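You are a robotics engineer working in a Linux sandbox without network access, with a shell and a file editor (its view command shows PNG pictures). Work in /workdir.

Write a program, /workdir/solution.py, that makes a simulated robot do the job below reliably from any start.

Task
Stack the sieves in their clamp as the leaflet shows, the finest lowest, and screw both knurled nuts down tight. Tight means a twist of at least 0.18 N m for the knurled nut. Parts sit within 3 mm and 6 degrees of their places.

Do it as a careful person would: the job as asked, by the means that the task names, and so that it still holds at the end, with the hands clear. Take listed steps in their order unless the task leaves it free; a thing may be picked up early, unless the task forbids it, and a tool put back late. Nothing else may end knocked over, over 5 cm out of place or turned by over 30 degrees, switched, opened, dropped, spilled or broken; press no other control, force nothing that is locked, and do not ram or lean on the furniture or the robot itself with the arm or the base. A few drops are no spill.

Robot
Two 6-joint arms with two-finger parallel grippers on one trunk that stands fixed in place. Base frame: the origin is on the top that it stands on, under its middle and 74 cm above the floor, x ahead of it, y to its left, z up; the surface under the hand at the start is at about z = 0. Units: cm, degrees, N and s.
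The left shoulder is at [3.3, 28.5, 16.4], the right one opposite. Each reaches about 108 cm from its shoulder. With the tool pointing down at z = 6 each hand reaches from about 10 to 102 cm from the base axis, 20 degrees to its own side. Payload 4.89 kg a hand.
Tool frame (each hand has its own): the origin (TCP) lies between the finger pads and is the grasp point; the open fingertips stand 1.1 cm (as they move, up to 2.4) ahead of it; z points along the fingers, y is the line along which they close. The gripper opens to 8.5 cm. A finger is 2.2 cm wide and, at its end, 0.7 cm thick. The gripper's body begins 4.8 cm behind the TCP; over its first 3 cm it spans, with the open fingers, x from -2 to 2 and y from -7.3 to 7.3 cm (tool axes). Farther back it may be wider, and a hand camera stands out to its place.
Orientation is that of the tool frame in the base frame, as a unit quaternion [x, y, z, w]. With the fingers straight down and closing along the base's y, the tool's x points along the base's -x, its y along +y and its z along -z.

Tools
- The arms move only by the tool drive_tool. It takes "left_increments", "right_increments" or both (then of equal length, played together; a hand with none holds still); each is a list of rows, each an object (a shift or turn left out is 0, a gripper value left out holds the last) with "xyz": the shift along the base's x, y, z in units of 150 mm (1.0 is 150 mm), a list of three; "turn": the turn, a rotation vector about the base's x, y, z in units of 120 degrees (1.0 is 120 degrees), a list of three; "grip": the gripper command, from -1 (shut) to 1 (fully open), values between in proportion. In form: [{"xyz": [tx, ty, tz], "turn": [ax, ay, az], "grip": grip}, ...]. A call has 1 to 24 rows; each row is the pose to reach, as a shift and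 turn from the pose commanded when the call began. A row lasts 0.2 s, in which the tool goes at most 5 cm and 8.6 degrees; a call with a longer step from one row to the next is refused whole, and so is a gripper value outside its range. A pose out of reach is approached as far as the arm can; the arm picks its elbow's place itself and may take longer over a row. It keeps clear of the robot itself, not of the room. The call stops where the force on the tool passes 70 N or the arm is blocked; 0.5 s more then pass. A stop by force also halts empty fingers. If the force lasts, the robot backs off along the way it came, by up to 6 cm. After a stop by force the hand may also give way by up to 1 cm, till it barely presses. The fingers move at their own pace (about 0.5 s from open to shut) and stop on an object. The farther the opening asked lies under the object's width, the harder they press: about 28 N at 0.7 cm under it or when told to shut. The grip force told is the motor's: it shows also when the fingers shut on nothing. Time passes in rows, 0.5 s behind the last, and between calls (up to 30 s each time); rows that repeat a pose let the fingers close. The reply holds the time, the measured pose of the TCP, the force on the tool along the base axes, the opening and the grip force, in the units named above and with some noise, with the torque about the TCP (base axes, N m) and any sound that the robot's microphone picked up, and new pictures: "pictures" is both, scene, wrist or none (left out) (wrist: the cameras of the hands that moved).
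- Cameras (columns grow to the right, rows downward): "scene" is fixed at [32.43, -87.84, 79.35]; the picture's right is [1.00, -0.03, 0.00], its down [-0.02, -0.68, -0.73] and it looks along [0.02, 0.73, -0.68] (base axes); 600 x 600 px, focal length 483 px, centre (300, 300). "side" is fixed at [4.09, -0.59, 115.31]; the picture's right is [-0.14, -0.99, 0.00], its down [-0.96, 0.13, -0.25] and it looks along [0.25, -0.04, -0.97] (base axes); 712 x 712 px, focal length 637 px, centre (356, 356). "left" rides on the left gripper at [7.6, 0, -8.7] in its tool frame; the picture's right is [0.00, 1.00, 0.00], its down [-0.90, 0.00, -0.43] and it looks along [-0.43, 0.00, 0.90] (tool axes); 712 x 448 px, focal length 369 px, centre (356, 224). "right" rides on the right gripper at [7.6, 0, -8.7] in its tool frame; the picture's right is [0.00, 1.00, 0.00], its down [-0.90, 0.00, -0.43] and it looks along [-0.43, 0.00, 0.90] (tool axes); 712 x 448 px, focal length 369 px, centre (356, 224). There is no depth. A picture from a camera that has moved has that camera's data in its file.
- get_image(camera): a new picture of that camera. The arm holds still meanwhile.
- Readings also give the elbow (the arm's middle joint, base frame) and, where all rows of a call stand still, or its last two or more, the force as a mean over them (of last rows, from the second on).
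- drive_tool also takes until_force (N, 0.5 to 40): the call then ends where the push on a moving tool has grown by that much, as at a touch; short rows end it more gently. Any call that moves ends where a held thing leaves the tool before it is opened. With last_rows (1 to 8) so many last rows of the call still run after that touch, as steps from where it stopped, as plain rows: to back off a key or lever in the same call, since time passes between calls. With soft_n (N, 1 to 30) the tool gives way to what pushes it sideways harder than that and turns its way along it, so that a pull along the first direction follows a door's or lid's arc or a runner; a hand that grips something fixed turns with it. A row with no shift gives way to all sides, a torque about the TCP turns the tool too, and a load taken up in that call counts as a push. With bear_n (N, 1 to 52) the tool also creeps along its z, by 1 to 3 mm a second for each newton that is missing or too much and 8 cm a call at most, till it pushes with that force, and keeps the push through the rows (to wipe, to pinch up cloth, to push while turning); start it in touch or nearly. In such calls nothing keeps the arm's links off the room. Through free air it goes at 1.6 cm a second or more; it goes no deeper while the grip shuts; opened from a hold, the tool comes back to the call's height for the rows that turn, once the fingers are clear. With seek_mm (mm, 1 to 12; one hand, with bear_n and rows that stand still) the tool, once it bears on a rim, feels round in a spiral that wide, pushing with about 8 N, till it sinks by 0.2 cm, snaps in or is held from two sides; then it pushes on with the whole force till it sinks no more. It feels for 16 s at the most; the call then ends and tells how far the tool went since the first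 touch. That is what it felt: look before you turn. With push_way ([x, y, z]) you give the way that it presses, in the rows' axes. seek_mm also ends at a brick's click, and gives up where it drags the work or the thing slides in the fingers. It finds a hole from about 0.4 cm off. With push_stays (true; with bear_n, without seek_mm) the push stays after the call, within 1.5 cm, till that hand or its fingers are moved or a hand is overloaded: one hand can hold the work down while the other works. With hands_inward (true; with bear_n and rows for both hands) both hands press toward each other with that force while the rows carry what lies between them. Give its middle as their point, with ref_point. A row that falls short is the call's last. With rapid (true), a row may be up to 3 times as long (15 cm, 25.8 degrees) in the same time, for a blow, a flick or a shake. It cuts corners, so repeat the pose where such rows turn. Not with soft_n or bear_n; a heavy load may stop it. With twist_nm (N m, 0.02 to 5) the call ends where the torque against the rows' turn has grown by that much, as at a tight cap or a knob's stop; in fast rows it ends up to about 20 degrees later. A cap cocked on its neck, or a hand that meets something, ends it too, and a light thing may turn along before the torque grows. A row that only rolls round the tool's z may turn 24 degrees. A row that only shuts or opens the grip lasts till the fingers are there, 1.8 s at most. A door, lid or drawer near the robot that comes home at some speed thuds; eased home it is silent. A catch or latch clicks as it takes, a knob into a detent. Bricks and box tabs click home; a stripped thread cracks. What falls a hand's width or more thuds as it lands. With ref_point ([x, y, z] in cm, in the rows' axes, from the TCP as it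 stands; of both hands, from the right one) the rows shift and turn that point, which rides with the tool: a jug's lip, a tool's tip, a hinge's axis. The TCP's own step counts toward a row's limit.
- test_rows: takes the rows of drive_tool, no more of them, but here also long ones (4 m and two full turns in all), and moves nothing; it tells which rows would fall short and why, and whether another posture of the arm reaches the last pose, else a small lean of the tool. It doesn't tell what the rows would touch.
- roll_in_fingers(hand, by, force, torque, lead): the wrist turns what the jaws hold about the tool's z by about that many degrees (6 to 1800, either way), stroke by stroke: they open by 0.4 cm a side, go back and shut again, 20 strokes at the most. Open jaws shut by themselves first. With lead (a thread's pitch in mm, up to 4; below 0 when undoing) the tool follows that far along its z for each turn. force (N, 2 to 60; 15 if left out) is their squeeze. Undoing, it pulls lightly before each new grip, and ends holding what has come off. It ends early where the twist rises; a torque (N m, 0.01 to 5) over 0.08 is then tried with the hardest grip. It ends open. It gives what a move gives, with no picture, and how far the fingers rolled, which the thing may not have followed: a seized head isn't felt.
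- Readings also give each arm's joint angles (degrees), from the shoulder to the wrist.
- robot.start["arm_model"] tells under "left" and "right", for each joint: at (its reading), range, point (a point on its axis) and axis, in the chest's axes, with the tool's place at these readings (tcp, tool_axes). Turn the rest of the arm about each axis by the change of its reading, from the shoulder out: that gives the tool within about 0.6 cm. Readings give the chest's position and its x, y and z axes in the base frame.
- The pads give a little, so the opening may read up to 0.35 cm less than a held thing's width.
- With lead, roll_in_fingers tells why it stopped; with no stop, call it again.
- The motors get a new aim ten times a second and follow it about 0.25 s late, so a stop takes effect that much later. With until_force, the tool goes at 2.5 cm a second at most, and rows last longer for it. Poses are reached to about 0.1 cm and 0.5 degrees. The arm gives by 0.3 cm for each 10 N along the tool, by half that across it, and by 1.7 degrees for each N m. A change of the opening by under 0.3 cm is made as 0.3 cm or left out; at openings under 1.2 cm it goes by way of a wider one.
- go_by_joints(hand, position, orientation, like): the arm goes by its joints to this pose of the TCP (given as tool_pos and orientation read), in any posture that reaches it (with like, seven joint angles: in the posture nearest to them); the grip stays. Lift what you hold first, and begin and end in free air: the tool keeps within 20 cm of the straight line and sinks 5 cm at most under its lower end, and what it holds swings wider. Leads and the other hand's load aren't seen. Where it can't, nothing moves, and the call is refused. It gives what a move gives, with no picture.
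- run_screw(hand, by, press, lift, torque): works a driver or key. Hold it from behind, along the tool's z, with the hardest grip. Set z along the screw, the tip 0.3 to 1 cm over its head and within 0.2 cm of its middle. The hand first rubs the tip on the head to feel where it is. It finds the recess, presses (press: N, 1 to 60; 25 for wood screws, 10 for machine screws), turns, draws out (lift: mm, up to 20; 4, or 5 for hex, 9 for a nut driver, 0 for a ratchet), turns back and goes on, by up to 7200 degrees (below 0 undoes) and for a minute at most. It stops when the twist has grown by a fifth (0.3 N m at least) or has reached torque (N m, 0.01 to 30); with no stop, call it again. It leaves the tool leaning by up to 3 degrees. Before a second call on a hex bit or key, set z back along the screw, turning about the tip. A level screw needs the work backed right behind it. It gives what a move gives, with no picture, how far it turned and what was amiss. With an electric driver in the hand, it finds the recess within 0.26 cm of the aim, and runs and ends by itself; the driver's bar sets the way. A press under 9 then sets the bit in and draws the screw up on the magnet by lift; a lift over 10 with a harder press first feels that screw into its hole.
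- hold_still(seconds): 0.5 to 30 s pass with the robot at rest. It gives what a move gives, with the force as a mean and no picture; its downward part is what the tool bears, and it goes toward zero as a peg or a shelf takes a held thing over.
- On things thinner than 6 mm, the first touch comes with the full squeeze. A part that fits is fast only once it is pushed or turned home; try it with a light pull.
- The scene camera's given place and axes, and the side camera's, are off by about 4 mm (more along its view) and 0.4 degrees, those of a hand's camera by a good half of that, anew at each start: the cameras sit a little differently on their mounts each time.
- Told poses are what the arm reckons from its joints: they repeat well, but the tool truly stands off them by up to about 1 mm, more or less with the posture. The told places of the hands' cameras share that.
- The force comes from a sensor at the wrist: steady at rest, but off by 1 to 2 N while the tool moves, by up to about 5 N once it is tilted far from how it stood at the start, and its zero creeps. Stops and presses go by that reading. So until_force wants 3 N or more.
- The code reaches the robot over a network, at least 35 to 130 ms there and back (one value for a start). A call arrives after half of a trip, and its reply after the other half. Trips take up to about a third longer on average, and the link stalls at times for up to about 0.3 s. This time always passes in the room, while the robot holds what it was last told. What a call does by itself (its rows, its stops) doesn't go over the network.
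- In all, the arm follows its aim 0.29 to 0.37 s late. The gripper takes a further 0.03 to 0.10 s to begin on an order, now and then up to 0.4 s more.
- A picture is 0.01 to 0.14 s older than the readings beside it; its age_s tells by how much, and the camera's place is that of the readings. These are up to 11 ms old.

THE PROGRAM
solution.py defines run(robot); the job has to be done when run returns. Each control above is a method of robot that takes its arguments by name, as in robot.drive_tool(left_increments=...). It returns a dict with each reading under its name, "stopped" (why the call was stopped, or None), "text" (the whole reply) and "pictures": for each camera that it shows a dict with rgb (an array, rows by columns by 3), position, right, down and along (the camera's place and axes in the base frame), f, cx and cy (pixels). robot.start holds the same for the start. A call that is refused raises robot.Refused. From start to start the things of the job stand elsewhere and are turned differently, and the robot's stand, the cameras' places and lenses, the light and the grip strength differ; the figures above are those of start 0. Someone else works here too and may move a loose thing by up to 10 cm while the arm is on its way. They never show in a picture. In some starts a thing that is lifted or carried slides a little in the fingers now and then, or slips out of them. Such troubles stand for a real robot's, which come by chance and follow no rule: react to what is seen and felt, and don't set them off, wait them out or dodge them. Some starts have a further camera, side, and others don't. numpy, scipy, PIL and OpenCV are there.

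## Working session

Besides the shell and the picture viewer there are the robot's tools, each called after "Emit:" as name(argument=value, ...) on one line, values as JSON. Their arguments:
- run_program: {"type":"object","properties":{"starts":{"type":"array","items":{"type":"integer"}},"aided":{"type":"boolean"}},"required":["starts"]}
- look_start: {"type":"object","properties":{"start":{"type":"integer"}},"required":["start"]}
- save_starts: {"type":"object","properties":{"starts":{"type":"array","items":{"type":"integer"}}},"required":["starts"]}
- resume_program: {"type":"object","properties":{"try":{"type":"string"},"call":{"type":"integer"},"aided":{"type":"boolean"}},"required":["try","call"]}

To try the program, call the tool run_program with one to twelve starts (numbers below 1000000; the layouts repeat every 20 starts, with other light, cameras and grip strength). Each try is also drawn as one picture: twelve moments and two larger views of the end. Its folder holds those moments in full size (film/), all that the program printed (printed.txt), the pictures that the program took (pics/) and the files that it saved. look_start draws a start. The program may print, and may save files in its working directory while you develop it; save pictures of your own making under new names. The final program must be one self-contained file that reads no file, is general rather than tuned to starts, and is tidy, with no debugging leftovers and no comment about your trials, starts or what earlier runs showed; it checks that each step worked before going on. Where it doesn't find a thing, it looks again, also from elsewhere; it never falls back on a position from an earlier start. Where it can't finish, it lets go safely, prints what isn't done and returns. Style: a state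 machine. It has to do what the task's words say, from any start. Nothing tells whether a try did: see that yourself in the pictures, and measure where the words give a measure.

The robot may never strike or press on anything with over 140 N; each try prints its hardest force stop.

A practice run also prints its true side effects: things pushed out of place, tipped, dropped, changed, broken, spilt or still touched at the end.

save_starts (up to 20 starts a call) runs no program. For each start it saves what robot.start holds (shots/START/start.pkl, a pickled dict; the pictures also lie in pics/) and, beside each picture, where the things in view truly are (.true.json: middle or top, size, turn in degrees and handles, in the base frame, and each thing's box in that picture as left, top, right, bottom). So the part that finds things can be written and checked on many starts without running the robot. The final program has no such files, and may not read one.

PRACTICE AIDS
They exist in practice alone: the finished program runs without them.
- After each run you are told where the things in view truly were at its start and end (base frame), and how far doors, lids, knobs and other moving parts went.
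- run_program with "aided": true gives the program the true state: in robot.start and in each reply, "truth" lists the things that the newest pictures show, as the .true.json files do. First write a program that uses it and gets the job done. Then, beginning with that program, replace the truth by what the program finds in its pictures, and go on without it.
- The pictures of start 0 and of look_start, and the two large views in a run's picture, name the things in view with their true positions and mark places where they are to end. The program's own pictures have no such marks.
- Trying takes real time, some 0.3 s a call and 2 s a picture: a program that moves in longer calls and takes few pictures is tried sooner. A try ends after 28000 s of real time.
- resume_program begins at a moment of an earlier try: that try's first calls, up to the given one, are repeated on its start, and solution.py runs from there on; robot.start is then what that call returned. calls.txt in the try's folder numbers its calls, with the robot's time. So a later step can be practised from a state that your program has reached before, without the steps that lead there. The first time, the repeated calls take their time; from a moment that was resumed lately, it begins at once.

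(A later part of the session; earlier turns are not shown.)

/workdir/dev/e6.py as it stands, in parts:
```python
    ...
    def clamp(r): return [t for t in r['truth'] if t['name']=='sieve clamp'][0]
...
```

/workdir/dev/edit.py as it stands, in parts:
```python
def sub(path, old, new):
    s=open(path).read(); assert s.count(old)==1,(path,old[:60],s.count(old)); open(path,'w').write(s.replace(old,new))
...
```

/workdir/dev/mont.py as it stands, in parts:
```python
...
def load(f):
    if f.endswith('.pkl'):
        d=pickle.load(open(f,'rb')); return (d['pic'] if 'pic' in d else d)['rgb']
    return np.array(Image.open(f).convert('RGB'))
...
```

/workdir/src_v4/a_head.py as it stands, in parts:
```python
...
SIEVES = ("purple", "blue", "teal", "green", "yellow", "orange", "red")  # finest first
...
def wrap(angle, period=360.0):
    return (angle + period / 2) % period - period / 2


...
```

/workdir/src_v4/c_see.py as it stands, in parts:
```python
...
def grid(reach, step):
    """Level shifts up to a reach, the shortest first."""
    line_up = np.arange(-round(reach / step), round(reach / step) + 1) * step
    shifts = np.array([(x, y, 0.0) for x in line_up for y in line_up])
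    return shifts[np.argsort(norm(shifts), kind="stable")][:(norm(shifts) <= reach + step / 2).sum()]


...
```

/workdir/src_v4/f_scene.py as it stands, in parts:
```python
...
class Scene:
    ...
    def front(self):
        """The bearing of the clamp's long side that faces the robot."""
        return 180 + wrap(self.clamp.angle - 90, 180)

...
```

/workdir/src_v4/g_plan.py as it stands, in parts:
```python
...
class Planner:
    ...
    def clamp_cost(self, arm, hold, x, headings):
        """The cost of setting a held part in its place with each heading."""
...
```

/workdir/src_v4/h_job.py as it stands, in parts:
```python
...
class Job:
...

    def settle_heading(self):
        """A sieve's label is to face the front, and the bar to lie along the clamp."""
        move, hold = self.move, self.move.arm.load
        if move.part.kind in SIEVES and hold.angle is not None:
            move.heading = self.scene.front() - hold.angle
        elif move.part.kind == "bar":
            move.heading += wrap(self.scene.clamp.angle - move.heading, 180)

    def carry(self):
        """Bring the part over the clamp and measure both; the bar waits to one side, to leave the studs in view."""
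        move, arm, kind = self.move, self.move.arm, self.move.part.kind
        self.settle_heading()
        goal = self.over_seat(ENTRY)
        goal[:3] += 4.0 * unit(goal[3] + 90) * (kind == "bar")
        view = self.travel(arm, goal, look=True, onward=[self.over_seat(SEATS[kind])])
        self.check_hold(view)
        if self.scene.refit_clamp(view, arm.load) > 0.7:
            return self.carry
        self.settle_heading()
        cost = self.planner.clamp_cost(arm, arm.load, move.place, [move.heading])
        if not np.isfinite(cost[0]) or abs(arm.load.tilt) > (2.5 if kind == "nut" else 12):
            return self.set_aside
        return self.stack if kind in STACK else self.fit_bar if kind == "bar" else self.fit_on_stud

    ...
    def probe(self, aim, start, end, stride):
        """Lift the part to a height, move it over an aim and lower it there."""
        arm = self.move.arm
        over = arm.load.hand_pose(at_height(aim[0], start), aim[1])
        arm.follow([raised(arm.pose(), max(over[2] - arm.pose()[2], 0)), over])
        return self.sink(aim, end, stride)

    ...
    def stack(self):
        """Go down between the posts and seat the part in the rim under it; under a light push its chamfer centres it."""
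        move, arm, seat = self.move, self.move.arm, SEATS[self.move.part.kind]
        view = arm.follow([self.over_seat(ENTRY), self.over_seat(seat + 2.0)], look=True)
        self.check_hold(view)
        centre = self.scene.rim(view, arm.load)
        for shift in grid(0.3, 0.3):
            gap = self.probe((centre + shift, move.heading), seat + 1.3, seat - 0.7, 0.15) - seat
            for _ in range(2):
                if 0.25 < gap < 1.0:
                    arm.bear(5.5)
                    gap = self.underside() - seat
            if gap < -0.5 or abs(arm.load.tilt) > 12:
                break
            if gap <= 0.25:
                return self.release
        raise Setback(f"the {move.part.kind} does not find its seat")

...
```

```bash
cd /workdir/dev && cat edit.py && python - <<'E'
exec(open('edit.py').read())
sub(H,'''    def settle_heading(self):
        """A sieve's label is to face the front, and the bar to lie along the clamp."""
        move, hold = self.move, self.move.arm.load
        if move.part.kind in SIEVES and hold.angle is not None:
            move.heading = self.scene.front() - hold.angle
        elif move.part.kind == "bar":
            move.heading += wrap(self.scene.clamp.angle - move.heading, 180)
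''','''    def askew(self):
        """The turn that is missing for a sieve's label to face the front, or for the bar to lie along the clamp."""
        move, hold = self.move, self.move.arm.load
        if move.part.kind in SIEVES and hold.angle is not None:
            return wrap(self.scene.front() - hold.angle - move.heading)
        return wrap(self.scene.clamp.angle - move.heading, 180) if move.part.kind == "bar" else 0.0

    def settle_heading(self):
        """Take that turn into the plan; returns whether the hand then has room at the clamp."""
        move = self.move
        move.heading += self.askew()
        return np.isfinite(self.planner.clamp_cost(move.arm, move.arm.load, move.place, [move.heading])[0])
''')
sub(H,'''        self.settle_heading()
        cost = self.planner.clamp_cost(arm, arm.load, move.place, [move.heading])
        if not np.isfinite(cost[0]) or abs(arm.load.tilt) > (2.5 if kind == "nut" else 12):
''','''        if not self.settle_heading() or abs(arm.load.tilt) > (2.5 if kind == "nut" else 12):
''')
sub(H,'''        for shift in grid(0.3, 0.3):
            gap = self.probe(''','''        for shift in grid(0.3, 0.3):
            if abs(self.askew()) > 2 and not self.settle_heading():
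                break
            gap = self.probe(''')
sub(H,'''            if gap <= 0.25:
                return self.release''','''            if gap <= 0.25 and abs(self.askew()) < 4:
                return self.release''')
E
cd .. && diff src_v4/h_job.py src/h_job.py; python dev/names.py; ./build.sh dev 3300 0; cat build.sh
```

```text
def sub(path, old, new):
    s=open(path).read(); assert s.count(old)==1,(path,old[:60],s.count(old)); open(path,'w').write(s.replace(old,new))
def between(path, a, b, new):
    s=open(path).read(); i=s.index(a); j=s.index(b,i) if b else len(s); open(path,'w').write(s[:i]+new+s[j:])
A,B,C,D,E,F,G,H=[f'/workdir/src/{n}.py' for n in 'a_head b_kin c_see d_find e_arm f_scene g_plan h_job'.split()]
234,235c234,235
<     def settle_heading(self):
<         """A sieve's label is to face the front, and the bar to lie along the clamp."""
---
>     def askew(self):
>         """The turn that is missing for a sieve's label to face the front, or for the bar to lie along the clamp."""
238,240c238,245
<             move.heading = self.scene.front() - hold.angle
<         elif move.part.kind == "bar":
<             move.heading += wrap(self.scene.clamp.angle - move.heading, 180)
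---
>             return wrap(self.scene.front() - hold.angle - move.heading)
>         return wrap(self.scene.clamp.angle - move.heading, 180) if move.part.kind == "bar" else 0.0
> 
>     def settle_heading(self):
>         """Take that turn into the plan; returns whether the hand then has room at the clamp."""
>         move = self.move
>         move.heading += self.askew()
>         return np.isfinite(self.planner.clamp_cost(move.arm, move.arm.load, move.place, [move.heading])[0])
252,254c257
<         self.settle_heading()
<         cost = self.planner.clamp_cost(arm, arm.load, move.place, [move.heading])
<         if not np.isfinite(cost[0]) or abs(arm.load.tilt) > (2.5 if kind == "nut" else 12):
---
>         if not self.settle_heading() or abs(arm.load.tilt) > (2.5 if kind == "nut" else 12):
290a294,295
>             if abs(self.askew()) > 2 and not self.settle_heading():
>                 break
298c303
<             if gap <= 0.25:
---
>             if gap <= 0.25 and abs(self.askew()) < 4:
undefined {}
unused []
attrs ['RUSAGE_SELF', 'T', 'all', 'append', 'argmax', 'argmin', 'as_matrix', 'as_rotvec', 'astype', 'clear', 'copy', 'count', 'dump', 'flush', 'format_exc', 'fromkeys', 'get', 'getrusage', 'items', 'join', 'max', 'min', 'pop', 'reduce', 'remove', 'reshape', 'ru_maxrss', 'solve', 'split', 'sum', 'time', 'tolist', 'upper', 'values']
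longest line 217 lines 2134
#!/bin/bash
# build.sh [dev [limit]]
cd /workdir
cat src/*.py > solution.py
if [ "$1" = dev ]; then
printf "\n_LIMIT=${2:-2400}\n_QUICK=${3:-0}\n_STATES='wake survey search seek approach hover grasp grasp_tumbled set_aside carry stack fit_bar fit_on_stud screw release inspect recover raise_clamp revisit regrasp finish give_up'.split()\n" >> solution.py
cat dev/harness.py >> solution.py
fi
python -c "import ast;ast.parse(open('/workdir/solution.py').read())"
```

```bash
cd /workdir && cat src/b_kin.py src/c_see.py
```

```text
# ---------------------------------------------------------------- the robot's shape

MIRROR = {"right": 1.0, "left": -1.0}
ROOT = np.array([6.0, -42.0, 16.4])  # of the right arm; the left one mirrors it
UPPER_ARM, FOREARM, WRIST_SIDE, WRIST_AHEAD, HAND_LENGTH = 42.5, 39.2, 13.4, 10.0, 24.2
JOINT_LOW = np.array([-165.0, -90.0, 15.0, -60.0, 25.0, -168.0])
JOINT_HIGH = np.array([165.0, 105.0, 156.0, 265.0, 155.0, 168.0])
OPEN = 8.5


def pose(point, heading, tilt=0.0):
    return np.array([*point, heading, tilt], float)


def raised(p, dz):
    return p + np.array([0, 0, dz, 0, 0])


def backed(p, distance=6.0):
    return pose(p[:3] - distance * tool_axes(p)[:, 2], *p[3:])


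def tool_axes(p):
    """Rotation matrix (or matrices) of hand poses."""
    ahead, side = unit(p[..., 3]), unit(p[..., 3] + 90)
    t = np.radians(p[..., 4])[..., None]
    return np.stack([-ahead * np.cos(t) - UP * np.sin(t), side, ahead * np.sin(t) - UP * np.cos(t)], -1)


def tip_lead(opening):
    """How far the fingertips stand ahead of the TCP."""
    sine = 0.643 - (OPEN - opening) / 11.4
    return 1.1 + 5.7 * (np.sqrt(1 - sine**2) - 0.766)


def hand_balls(opening):
    """The hand as balls (x, y, z, radius) in the tool frame."""
    dy, dz = (opening - OPEN) / 2, tip_lead(opening) - 1.1
    finger = [(0.7, 4.65, 0.7, 0.42, 1), (0.65, 4.7, -0.3, 0.52, 1), (0.55, 4.9, -1.5, 0.75, 1),
              (0.5, 5.3, -2.9, 1.1, 1), (0.5, 6.7, -4.0, 0.9, 1), (0.4, 6.6, -6.2, 0.95, 0.6),
              (0.5, 6.2, -8.5, 1.0, 0.3), (1.1, 3.6, -5.0, 1.0, 0.7)]
    balls = [(sx * x, sy * (y + dy * share), z + dz * share, r)
             for x, y, z, r, share in finger for sx in (1, -1) for sy in (1, -1)]
    balls += [(0, 1.8, -7.0, 2.2), (0, -1.8, -7.0, 2.2), (8.1, 0, -9.8, 3.1), (5.0, 0, -11.5, 1.9)]
    balls += [(0, 0, z, 4.2) for z in (-10.5, -14, -17.5, -21, -24.2, -27)]
    return np.array(balls)


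def arm_chain(side, poses):
    """Inverse kinematics, elbow up: joint angles, the balls of the inner arm and of the outer arm."""
    flip = np.array([1.0, MIRROR[side], 1.0])
    axes = tool_axes(poses)
    x_axis, z_axis = axes[..., 0] * flip, axes[..., 2] * flip
    wrist = poses[:, :3] * flip - HAND_LENGTH * z_axis - ROOT
    with np.errstate(invalid="ignore"):
        pan = bearing(wrist) - np.degrees(np.arcsin(WRIST_SIDE / norm(wrist[:, :2])))
        out, inward = unit(pan), unit(pan + 90)
        dip = np.arctan2(-dot(z_axis, out), -z_axis[:, 2])
        ahead = out * np.cos(dip)[:, None] - UP * np.sin(dip)[:, None]
        knuckle = wrist - WRIST_AHEAD * ahead
        r, h = dot(knuckle, out), knuckle[:, 2]
        bend = np.arccos((r**2 + h**2 - UPPER_ARM**2 - FOREARM**2) / (2 * UPPER_ARM * FOREARM))
    lean = np.arctan2(r, h) - np.arctan2(FOREARM * np.sin(bend), UPPER_ARM + FOREARM * np.cos(bend))
    roll = np.arctan2(dot(np.cross(-ahead, x_axis), z_axis), dot(-ahead, x_axis))
    joints = np.column_stack([pan, np.degrees(np.column_stack(
        [lean, bend, lean + bend - dip, np.arccos(dot(z_axis, inward)), roll]))])
    elbow = UPPER_ARM * (out * np.sin(lean)[:, None] + UP * np.cos(lean)[:, None])
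    fore_end = knuckle - 12.7 * inward
    inner = [(inward * d, 6.3) for d in (0, 5, 10, 15.8)]
    inner += [(13.8 * inward + elbow * s, 5.5) for s in np.linspace(0.15, 1, 7)]
    outer = [(elbow + inward * d, 6.0) for d in (1, 8, 14)]
    outer += [(elbow + (fore_end - elbow) * s, 5.9) for s in np.linspace(0.14, 1.04, 8)]
    outer += [(knuckle - inward * d, 4.2) for d in (14.5, 9, 4.5, 0)] + [(wrist - 5 * ahead, 4.1)]

    def balls(parts):
        return np.stack([np.column_stack([(c + ROOT) * flip, np.full(len(c), r)]) for c, r in parts], 1)

    return joints, balls(inner), balls(outer)


def carried(balls, poses):
    """Balls of the tool frame at each of the poses."""
    centres = poses[:, None, :3] + np.einsum("nij,kj->nki", tool_axes(poses), balls[:, :3])
    return np.concatenate([centres, np.broadcast_to(balls[:, 3:], centres.shape[:2] + (1,))], -1)


def ball_gap(a, b):
    return (norm(a[:, :, None, :3] - b[:, None, :, :3]) - a[:, :, None, 3] - b[:, None, :, 3]).min((1, 2))


def prism(centre, top, radius=0.0, half=(0.0, 0.0), angle=0.0, bottom=-1.0):
    """An upright obstacle whose ground plan is a rounded rectangle."""
    return [centre[0], centre[1], np.cos(np.radians(angle)), np.sin(np.radians(angle)), *half, radius, bottom, top]


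def prism_gap(balls, prisms):
    x, y, c, s, hx, hy, radius, bottom, top = np.array(prisms, float).T
    dx, dy, z = balls[..., 0, None] - x, balls[..., 1, None] - y, balls[..., 2, None]
    level = np.hypot(np.maximum(abs(dx * c + dy * s) - hx, 0), np.maximum(abs(dy * c - dx * s) - hy, 0)) - radius
    upright = np.maximum(bottom - z, z - top)
    gap = np.hypot(np.maximum(level, 0), np.maximum(upright, 0)) + np.minimum(np.maximum(level, upright), 0)
    return (gap - balls[..., 3, None]).min((-1, -2))


def arm_foot(side):
    centre = ROOT * [1, MIRROR[side], 1]
    return [prism(centre, 24, 6.2), prism(centre, 2.5, 7.7)]


FAR_AWAY = [prism((1000, 0), 0)]
WALL = [prism((86, 0), 200, half=(10, 200))]  # behind the table
CAMERA_STAND = [prism((0, 0), 8, 5.2), prism((-2, 0), 12, half=(10, 3), bottom=7),
                prism((-3, 0), 40, 1.8, (3, 0)), prism((-12, 0), 120, 2.0, (7, 0), bottom=40)]


def clearance(side, poses, tool, prisms, other_arm, margin):
    """The room to spare round the arm at each pose; far below zero where the pose is out of reach."""
    joints, inner, outer = arm_chain(side, poses)
    hand, wrist = carried(tool, poses), outer[:, -5:]
    gap = np.minimum.reduce([
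        prism_gap(hand, prisms) - margin,
        prism_gap(outer, prisms) - margin - 0.6,
        prism_gap(inner, prisms) - 0.9,
        prism_gap(hand, arm_foot(side)) - 2.9,
        prism_gap(wrist, arm_foot(side)) - 1.6,
        prism_gap(outer, arm_foot(side)),
        ball_gap(np.concatenate([hand, wrist], 1), inner) - 2.0,
        ball_gap(hand[:, tool[:, 2] > -13], outer[:, :-2]),
        ball_gap(np.concatenate([hand[:, tool[:, 3] > 2], outer], 1), other_arm[None]) - 3.5,
        (hand[..., 2] - hand[..., 3]).min(1) + 1.5,
    ])
    return np.where(((joints > JOINT_LOW) & (joints < JOINT_HIGH)).all(1), gap, -99.0)


def sampled(way, stride=4.5, turn=7.5):
    """The poses along straight legs through the waypoints, the first left out."""
    poses = []
    for a, b in zip(way, way[1:]):
        n = int(np.ceil(max(norm(b[:3] - a[:3]) / stride, norm(b[3:] - a[3:]) / turn, 1e-6)))
        poses += [a + (b - a) * (i + 1) / n for i in range(n)]
    return np.array(poses)


# ---------------------------------------------------------------- pictures and outlines

ANY, DARK, VIVID = range(3)  # what lies on the inner side of an edge
FAINT = 1.5  # grey levels a pixel; a weaker edge does not count


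@dataclass(frozen=True)
class Camera:
    """A hand camera's place and axes in the tool frame, and the colour that the table has for it."""
    place: np.ndarray
    axes: np.ndarray
    table: np.ndarray
    matched: float = 0.0  # how well its picture of the fingers bore this out


NOMINAL = Camera(np.array([7.58, 0.0, -8.72]), Rotation.from_euler("zy", [90, -25.5], degrees=True).as_matrix(),
                 np.full(3, 150.0))


class View:
    """A hand camera's picture, placed by the tool's pose."""

    def __init__(self, picture, camera, tcp, tool, opening):
        self.rgb = np.asarray(picture["rgb"], np.float32)
        self.f, self.centre = picture["f"], np.array([picture["cx"], picture["cy"]]) - 0.5
        self.camera, self.tcp, self.tool, self.opening = camera, tcp, tool, opening
        self.eye, self.axes = tcp + tool @ camera.place, tool @ camera.axes

    def project(self, points):
        seen = (points - self.eye) @ self.axes
        return self.centre + self.f * seen[..., :2] / np.maximum(seen[..., 2:], 0.5)

    def on_level(self, pixels, z):
        """Where the rays of these pixels meet a height."""
        rays = np.concatenate([(pixels - self.centre) / self.f, np.ones_like(pixels[..., :1])], -1) @ self.axes.T
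        return self.eye + rays * (z - self.eye[2]) / np.minimum(rays[..., 2:], -0.05)

    @cached_property
    def open_to_view(self):
        """1 where the fingers hide nothing."""
        mask = np.zeros(self.rgb.shape[:2], np.float32)
        mask[3:-3, 3:-3] = 1
        y, z = self.opening / 2, tip_lead(self.opening)
        pad = [(1.2, y - 0.05, z + 0.1), (1.2, y + 0.85, z + 0.1), (1.2, y - 0.05, z - 3.9), (1.2, y + 1.7, z - 3.9)]
        links = [(1.5, y, z - 3.3), (1.5, y + 1.8, z - 3.0), (1.6, y + 4.2, z - 4.5), (1.6, y, z - 6), (1.6, y + 4.2, z - 6)]
        for corners, side in itertools.product((pad, links), (1, -1)):
            box = np.array([(sx * x, side * y, z) for x, y, z in corners for sx in (1, -1)])
            hull = cv2.convexHull(self.project(self.tcp + box @ self.tool.T).astype(np.float32))
            cv2.fillConvexPoly(mask, np.round(hull).astype(np.int32), 0)
        return mask

    def table_colour(self):
        """The commonest bright colour in the part of the table that the robot works on."""
        rows, columns = np.mgrid[4:self.rgb.shape[0]:6, 4:self.rgb.shape[1]:6]
        spots = self.on_level(np.stack([columns, rows], -1).astype(float), 0)
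        inside = (self.open_to_view[rows, columns] > 0) & (abs(spots[..., 0] - 28) < 18) & (abs(spots[..., 1]) < 58)
        colours = self.rgb[rows, columns][inside] + 1
        warmth = colours[:, 0] / colours[:, 2]
        return np.median(colours[(warmth >= np.quantile(warmth, 0.4)) & (warmth <= np.quantile(warmth, 0.8))], 0)

    @cached_property
    def balanced(self):
        """The picture in units of the table's colour."""
        image = cv2.GaussianBlur(self.rgb, (0, 0), 0.7) / self.camera.table.astype(np.float32)
        coarse = image[::6, ::6].reshape(-1, 3)
        table = coarse[(np.ptp(coarse, axis=1) < 0.06 * coarse.mean(1)) & (coarse.mean(1) > 0.5)]
        return image / np.float32(np.median(table) if len(table) > 200 else 1)

    @cached_property
    def chroma(self):
        """Two colour coordinates; the table's are zero."""
        r, g, b = cv2.split(self.balanced)
        return np.dstack([r - g, (r + g - 2 * b) / 3**0.5])

    @cached_property
    def tint(self):
        """The chroma in a form that shade does not change."""
        return self.chroma / (self.balanced.sum(-1, keepdims=True) + 0.15)

    def hiding(self, *bodies):
        """The view's mask with the convex hulls of further sets of points blanked."""
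        mask = self.open_to_view.copy()
        for points in bodies:
            hull = cv2.convexHull(np.clip(self.project(points), -9999, 9999).astype(np.float32))
            cv2.fillConvexPoly(mask, np.round(hull).astype(np.int32), 0)
        return mask

    @cached_property
    def slopes(self):
        """Gradients by column and by row of brightness, vividness and the two tints."""
        layers = np.dstack([150 * self.balanced.mean(-1), 160 * norm(self.chroma), 250 * self.tint])
        return [cv2.Sobel(layers, cv2.CV_32F, *order, scale=1 / 8) for order in ((1, 0), (0, 1))]

    def edge_strength(self, pixels, normals, inside):
        """How strong an edge of the given kind is at each pixel, across its outward normal."""
        across = sum(sample(slope, pixels) * normals[..., i, None] for i, slope in enumerate(self.slopes))
        either = norm(across[..., [0, 2, 3]])
        return np.maximum(np.choose(inside, [either, across[..., 0], -across[..., 1]]), 0)


def sample(image, pixels):
    flat = pixels.reshape(-1, 1, 2).astype(np.float32)
    values = np.concatenate([cv2.remap(image, flat[i:i + 30000], None, cv2.INTER_LINEAR) for i in range(0, len(flat), 30000)])
    return values.reshape(pixels.shape[:-1] + image.shape[2:])


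def edges(points, tangents, inside):
    """Edge points as rows of place, direction (anticlockwise round what they bound) and kind."""
    points = np.asarray(points, float).reshape(-1, 3)
    return np.column_stack([points, np.broadcast_to(tangents, points.shape), np.full(len(points), inside)])


def line(a, b, count, inside=ANY):
    return edges(np.linspace(a, b, count), np.subtract(b, a) / norm(np.subtract(b, a)), inside)


def arc(radius, z, eye=None, near=True, inside=ANY, centre=(0, 0), count=48, hollow=False):
    """A level circle; given the eye, only its part that faces the eye, or only the rest."""
    angles = np.arange(count) * 360 / count
    points = at_height(centre, z) + radius * unit(angles)
    keep = np.ones(count, bool) if eye is None else (dot(eye - points, unit(angles)) > 0) == near
    return edges(points, unit(angles + (-90 if hollow else 90)), inside)[keep]


def flanks(radius, low, high, eye, count, inside=ANY, centre=(0, 0)):
    """The two straight sides of an upright cylinder."""
    towards = (eye - at_height(centre, 0))[:2]
    if norm(towards) < 1.3 * radius:
        return np.zeros((0, 7))
    half = np.degrees(np.arccos(radius / norm(towards)))
    left, right = (at_height(centre, 0) + radius * unit(bearing(towards) + s * half) for s in (1, -1))
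    return np.vstack([line(left + low * UP, left + high * UP, count, inside),
                      line(right + high * UP, right + low * UP, count, inside)])


def can(radius, low, high, eye, inside=ANY, centre=(0, 0), count=48):
    """The silhouette of an upright cylinder."""
    return np.vstack([arc(radius, high, eye, False, inside, centre, count), arc(radius, low, eye, True, inside, centre, count)])


def posed(shape, origin, axes=np.eye(3)):
    """An outline with its own frame put at this place."""
    def outline(eye):
        rows = shape((eye - origin) @ axes)
        return np.column_stack([origin + rows[:, :3] @ axes.T, rows[:, 3:6] @ axes.T, rows[:, 6]])

    return outline


def rectangle(half, z, count):
    corners = [np.array([sx * half[0], sy * half[1], z]) for sx, sy in ((1, 1), (-1, 1), (-1, -1), (1, -1))]
    return np.vstack([line(a + 0.06 * (b - a), b + 0.06 * (a - b), max(4, int(count * norm(b - a) / 4 / sum(half))))
                      for a, b in zip(corners, corners[1:] + corners[:1])])


@dataclass
class Fit:
    """Where a body stands, and the share of its outline that was in view and that was found there."""
    origin: np.ndarray
    axes: np.ndarray
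    in_view: float = 0.0
    found: float = 0.0

    @property
    def angle(self):
        return bearing(self.axes[:, 0])

    @property
    def lean(self):
        return np.degrees(np.arccos(min(self.axes[2, 2], 1.0)))


def level_axes(angle):
    return np.stack([unit(angle), unit(angle + 90.0), UP], -1)


def leaned(axes, about_x, about_y):
    return axes @ Rotation.from_rotvec([about_x, about_y, 0], degrees=True).as_matrix()


def projected(view, outline, origin, axes):
    points = origin[..., None, :] + outline[:, :3] @ np.swapaxes(axes, -1, -2)
    pixels = view.project(points)
    along = view.project(points + 0.02 * outline[:, 3:6] @ np.swapaxes(axes, -1, -2)) - pixels
    along /= norm(along)[..., None] + 1e-9
    return points, pixels, np.stack([-along[..., 1], along[..., 0]], -1)


def best_shift(view, shape, origin, axes, shifts, turns=(0.0,), mask=None):
    """The shift and level turn at which an outline lies best on the picture's edges."""
    outline = shape((view.eye - origin) @ axes)
    mask = view.open_to_view if mask is None else mask
    best = (-1.0, origin, axes)
    for turn, batch in itertools.product(turns, np.array_split(shifts, len(shifts) // 300 + 1)):
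        turned = level_axes(turn) @ axes
        _, pixels, normals = projected(view, outline, origin + batch, turned)
        strength = view.edge_strength(pixels, normals, outline[:, 6].astype(int))
        shown = sample(mask, pixels)
        score = (shown * strength / (strength + 6)).sum(1) / (shown.sum(1) + 0.25 * len(outline))
        if score.max() > best[0]:
            best = (score.max(), origin + batch[score.argmax()], turned)
    return best[1:]


def refine(view, shape, origin, axes, spread, reaches=(4, 3, 2, 1.5), mask=None):
    """Fit an outline to the picture's edges; spread holds how far each shift and turn (body axes) is in doubt."""
    mask = view.open_to_view if mask is None else mask
    scale = np.array(spread, float) * [1, 1, 1, *[np.pi / 180] * 3]
    moved = np.zeros(6)
    for reach in reaches:
        outline = shape((view.eye - origin) @ axes)
        points, pixels, normals = projected(view, outline, origin, axes)
        steps = np.arange(-reach - 1, reach + 1.01, 0.25)
        profile = view.edge_strength(pixels[:, None] + steps[:, None] * normals[:, None], normals[:, None],
                                     outline[:, 6:].astype(int))
        profile = cv2.GaussianBlur(profile.astype(np.float32), (9, 1), 1.8, borderType=cv2.BORDER_REPLICATE)
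        peaks = (profile[:, 1:-1] >= profile[:, :-2]) & (profile[:, 1:-1] > profile[:, 2:])
        rated = peaks * np.sqrt(profile[:, 1:-1]) * np.exp(-0.5 * (steps[1:-1] / reach) ** 2)
        offset, strength = steps[1:-1][rated.argmax(1)], (peaks * profile[:, 1:-1])[np.arange(len(rated)), rated.argmax(1)]
        shown = sample(mask, pixels) > 0.99
        motions = [np.broadcast_to(a, points.shape) for a in axes.T] + [np.cross(a, points - origin) for a in axes.T]
        jacobian = np.stack([dot(view.project(points + 1e-3 * m) - pixels, normals) * 1e3 for m in motions], 1) * scale
        step = np.zeros(6)
        for _ in range(5):
            weight = shown * strength / (strength + 4) / (1 + ((offset - jacobian @ step) / (0.35 * reach)) ** 2) ** 2
            step = np.linalg.solve(jacobian.T * weight @ jacobian + np.eye(6), jacobian.T @ (weight * offset) - moved)
        moved += step
        origin = origin + axes @ (step * scale)[:3]
        axes = axes @ Rotation.from_rotvec((step * scale)[3:]).as_matrix()
    on_edge = (abs(offset - jacobian @ step) < 0.6 + 0.02 * view.f / norm(view.eye - origin)) & (strength > FAINT)
    return Fit(origin, axes, shown.mean(), (shown & on_edge).sum() / max(shown.sum(), 1))


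def fit_place(view, outline, guess, reach, step, reaches, mask):
    """Fit a round outline whose height is known."""
    start = best_shift(view, outline, guess, np.eye(3), grid(reach, step), mask=mask)
    return refine(view, outline, *start, (0.2, 0.2, 0, 0, 0, 0), reaches, mask)


def fit_height(view, outline, guess, axes):
    """Fit an outline that can only have gone down or a little up."""
    start = best_shift(view, outline, guess, axes, np.arange(-1.0, 0.6, 0.04)[:, None] * UP)
    return refine(view, outline, *start, (0.03, 0.03, 0.3, 0, 0, 0), (2, 1.5))


FINGER_EDGES = (  # of the open finger on the picture's left, in the tool frame
    ((-1.07, -4.27, -2.4), (-1.07, -4.27, 0.2), 14, DARK), ((-0.57, -4.245, 1.0), (0.63, -4.245, 1.0), 10, DARK),
    ((1.13, -4.36, 0.7), (1.13, -4.84, 0.71), 8, DARK), ((0.73, -5.61, -1.19), (0.73, -5.62, -2.19), 10, DARK),
    ((1.38, -5.53, -3.67), (1.38, -5.98, -3.83), 8, DARK), ((1.13, -4.42, -2.5), (1.13, -4.42, 0.4), 12, ANY),
    ((1.13, -4.9, -2.67), (1.13, -4.55, -2.69), 6, ANY))


def fingers_outline(eye):
    """Both open fingers, measured from the camera's nominal place."""
    place, flip = NOMINAL.place, np.array([1, -1, 1])
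    return np.vstack([line(a - place, b - place, count, inside) for a, b, count, inside in FINGER_EDGES]
                     + [line(b * flip - place, a * flip - place, count, inside) for a, b, count, inside in FINGER_EDGES])


def fitted_camera(picture, table):
    """The camera's mount as the open fingers in its picture show it."""
    view = View(picture, NOMINAL, np.zeros(3), np.eye(3), OPEN)
    frame = np.pad(np.ones(np.array(view.rgb.shape[:2]) - 6, np.float32), 3)
    shifts = grid(0.8, 0.1)[:, None] + np.arange(-0.6, 0.7, 0.2)[:, None] * UP
    origin, axes = best_shift(view, fingers_outline, NOMINAL.place, np.eye(3), shifts.reshape(-1, 3), mask=frame)
    fit = refine(view, fingers_outline, origin, axes, (0.5, 0.5, 0.5, 0.25, 0.25, 0.25), (5, 3, 2, 1.5), frame)
    return Camera(NOMINAL.place + (NOMINAL.place - fit.origin) @ fit.axes, fit.axes.T @ NOMINAL.axes, table, fit.found)


def grid(reach, step):
    """Level shifts up to a reach, the shortest first."""
    line_up = np.arange(-round(reach / step), round(reach / step) + 1) * step
    shifts = np.array([(x, y, 0.0) for x in line_up for y in line_up])
    return shifts[np.argsort(norm(shifts), kind="stable")][:(norm(shifts) <= reach + step / 2).sum()]


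def sieve_outline(eye):
    return np.vstack([can(CUP.radius, SPIGOT, CUP.height, eye, VIVID, count=72),
                      arc(BORE, CUP.height, 9 * eye, True, VIVID, count=72, hollow=True)])


def sieve_rim_outline(eye):
    """What shows of a sieve in the stack."""
    return np.vstack([arc(CUP.radius, CUP.height, eye, False, VIVID, count=72),
                      flanks(CUP.radius, SPIGOT + 0.2, CUP.height - 0.2, eye, 8, VIVID),
                      arc(BORE, CUP.height, 9 * eye, True, VIVID, count=96, hollow=True)])


def pan_outline(eye):
    """From afar only the rim shows, as one bright line; from close by the wall's foot does too."""
    if norm(eye) > 28:
        return np.vstack([arc(CUP.radius, CUP.height, count=60), arc(BORE, CUP.height, inside=DARK, count=60)])
    return np.vstack([arc(CUP.radius, CUP.height, count=60), arc(BORE, CUP.height, count=60),
                      arc(CUP.radius, 0.75, eye, True, count=60), arc(BORE, 0.71, eye, False, count=40)])


def pan_rim_outline(eye):
    """What shows of the pan in the ring: its silhouette and the gleam on its near edge."""
    return np.vstack([can(CUP.radius, SPIGOT, CUP.height, eye, count=60), arc(2.71, CUP.height, 0.6 * eye, True, DARK, count=60)])


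def lid_outline(eye):
    return np.vstack([can(CUP.radius, SPIGOT, LID_TOP, eye), can(KNOB, LID_TOP, SHAPES["lid"].height, eye, DARK)])


def washer_outline(eye):
    shape = SHAPES["washer"]
    return np.vstack([can(shape.radius, 0.1, shape.height, eye, DARK), arc(HOLE, shape.height, eye * 99, count=16)])


def nut_outline(eye):
    shape = SHAPES["nut"]
    return np.vstack([can(shape.radius, COLLAR, shape.height, eye, VIVID), arc(HOLE - 0.03, shape.height, count=16)])


def bar_outline(eye):
    """The top face; a hole counts for more, the more squarely it is seen."""
    shape = SHAPES["bar"]
    holes = [arc(HOLE + 0.02, shape.height, centre=(x, 0), count=int(40 * (eye[2] / norm(eye - (x, 0, 0))) ** 2) + 4) for x in (SPAN, -SPAN)]
    return np.vstack([rectangle((BAR_HALF, shape.radius), shape.height, 70), *holes])


OUTLINES = {**{name: sieve_outline for name in SIEVES}, "pan": pan_outline, "lid": lid_outline,
            "washer": washer_outline, "nut": nut_outline, "bar": bar_outline}


def tumbled_outline(walls, eye):
    """A round part from any side: the edges of its walls, less those that it hides itself."""
    rows = np.vstack([arc(radius, z, count=int(6 + 14 * radius)) for radius, *ends in walls for z in ends]
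                     + [flanks(radius, low, high, eye, int(2 + 3 * (high - low))) for radius, low, high in walls if low < high])
    rays = eye - rows[:, :3]
    sight = rows[:, None, :3] + np.arange(0.1, 6, 0.14)[:, None] * (rays / norm(rays)[:, None])[:, None]
    r, z = norm(sight[..., :2]), sight[..., 2]
    solid = sum((r < radius - 0.02 * np.sign(b - a)) * (np.sign(z - a) - np.sign(z - b)) for radius, a, b in walls)
    return rows[(solid <= 0).all(1)]


def depth_below(shape, up):
    """How far a part with its axis this way reaches under its origin."""
    return max((radius * norm(up[:2]) - z * up[2] for radius, *ends in shape.walls for z in ends), default=0.0)


def resting(shape, spot, up):
    """The origin of a part that rests on a spot with its axis this way."""
    return at_height(spot - up * shape.height / 2, spot[2] + depth_below(shape, up))


def ring_outline(eye):
    return np.vstack([can(RING, BASE_TOP, RING_TOP, eye, DARK, count=72),
                      arc(BORE, RING_TOP, eye, True, DARK, hollow=True), arc(BORE, BASE_TOP, eye, False, DARK, hollow=True)])


def stud_outline(eye, x):
    return np.vstack([arc(STUD, STUD_TOP - 0.1, eye, False, centre=(x, 0), count=24),
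                      flanks(STUD, SHOULDER + 0.3, STUD_TOP - 0.2, eye, 10, centre=(x, 0))])


def tip_outline(eye):
    """The end face of a stud, darker than the thread under it."""
    return np.vstack([arc(STUD + 0.015, 0, eye, True, DARK, count=28), arc(STUD + 0.015, 0, eye, False, count=20)])


def clamp_outline(eye, stack_top=0.0, barred=False):
    """The clamp without what the stack and the bar hide of it."""
    parts = [ring_outline(eye), rectangle(BASE_HALF, BASE_TOP, 90)]
    for x in (SPAN, -SPAN):
        parts += [flanks(POST, BASE_TOP + 1, SHOULDER - 0.3, eye, 14, centre=(x, 0))] + [stud_outline(eye, x)] * (not barred)
    outline, bar = np.vstack(parts), SHAPES["bar"]
    screens = FAR_AWAY + [prism((0, 0), stack_top, CUP.radius, bottom=RING_TOP)] * (stack_top > RING_TOP)
    screens += [prism((0, 0), SHOULDER + bar.height, half=(BAR_HALF, bar.radius), bottom=SHOULDER)] * barred
    sight = np.linspace(outline[:, :3], eye, 60, axis=1)[:, 1:]
    outline = outline[prism_gap(np.pad(sight, ((0, 0), (0, 0), (0, 1))), screens) > 0.05]
    return np.vstack([outline] + [rectangle((BAR_HALF, bar.radius), SHOULDER + bar.height, 70)] * barred)


def tipped(lean):
    """The clamp's origin and axes, tipped over a long edge toward its y, in the frame in which it stood."""
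    axes, edge = leaned(np.eye(3), -lean, 0), np.array([0, BASE_HALF[1], BASE_TOP * (lean > 90)])
    return np.array([0, edge[1] + edge[2], 0]) - axes @ edge, axes


def fallen_posts(heights):
    """Points of a fallen clamp's posts, in the frame in which it stood."""
    origin, axes = tipped(LYING)
    return origin + np.array([(x, 0, z) for x in (SPAN, -SPAN) for z in heights]) @ axes.T


def fallen_outline(eye):
    """A fallen clamp in the frame in which it stood: its posts, and the face of its base that shows best."""
    def own(eye):
        side = posed(lambda _: rectangle((BASE_HALF[0], 0.76), 0, 50), np.array([0, -BASE_HALF[1], 1.04]), leaned(np.eye(3), 90, 0))
        posts = [flanks(radius, low, high, eye, count, centre=(x, 0)) for x in (SPAN, -SPAN)
                 for radius, low, high, count in ((POST, 5, SHOULDER - 0.3, 18), (STUD, SHOULDER + 0.3, STUD_TOP - 0.2, 5))]
        return np.vstack([rectangle(BASE_HALF, BASE_TOP, 40) if eye[2] > 14 else side(eye), *posts])

    return posed(own, *tipped(LYING))(eye)
```

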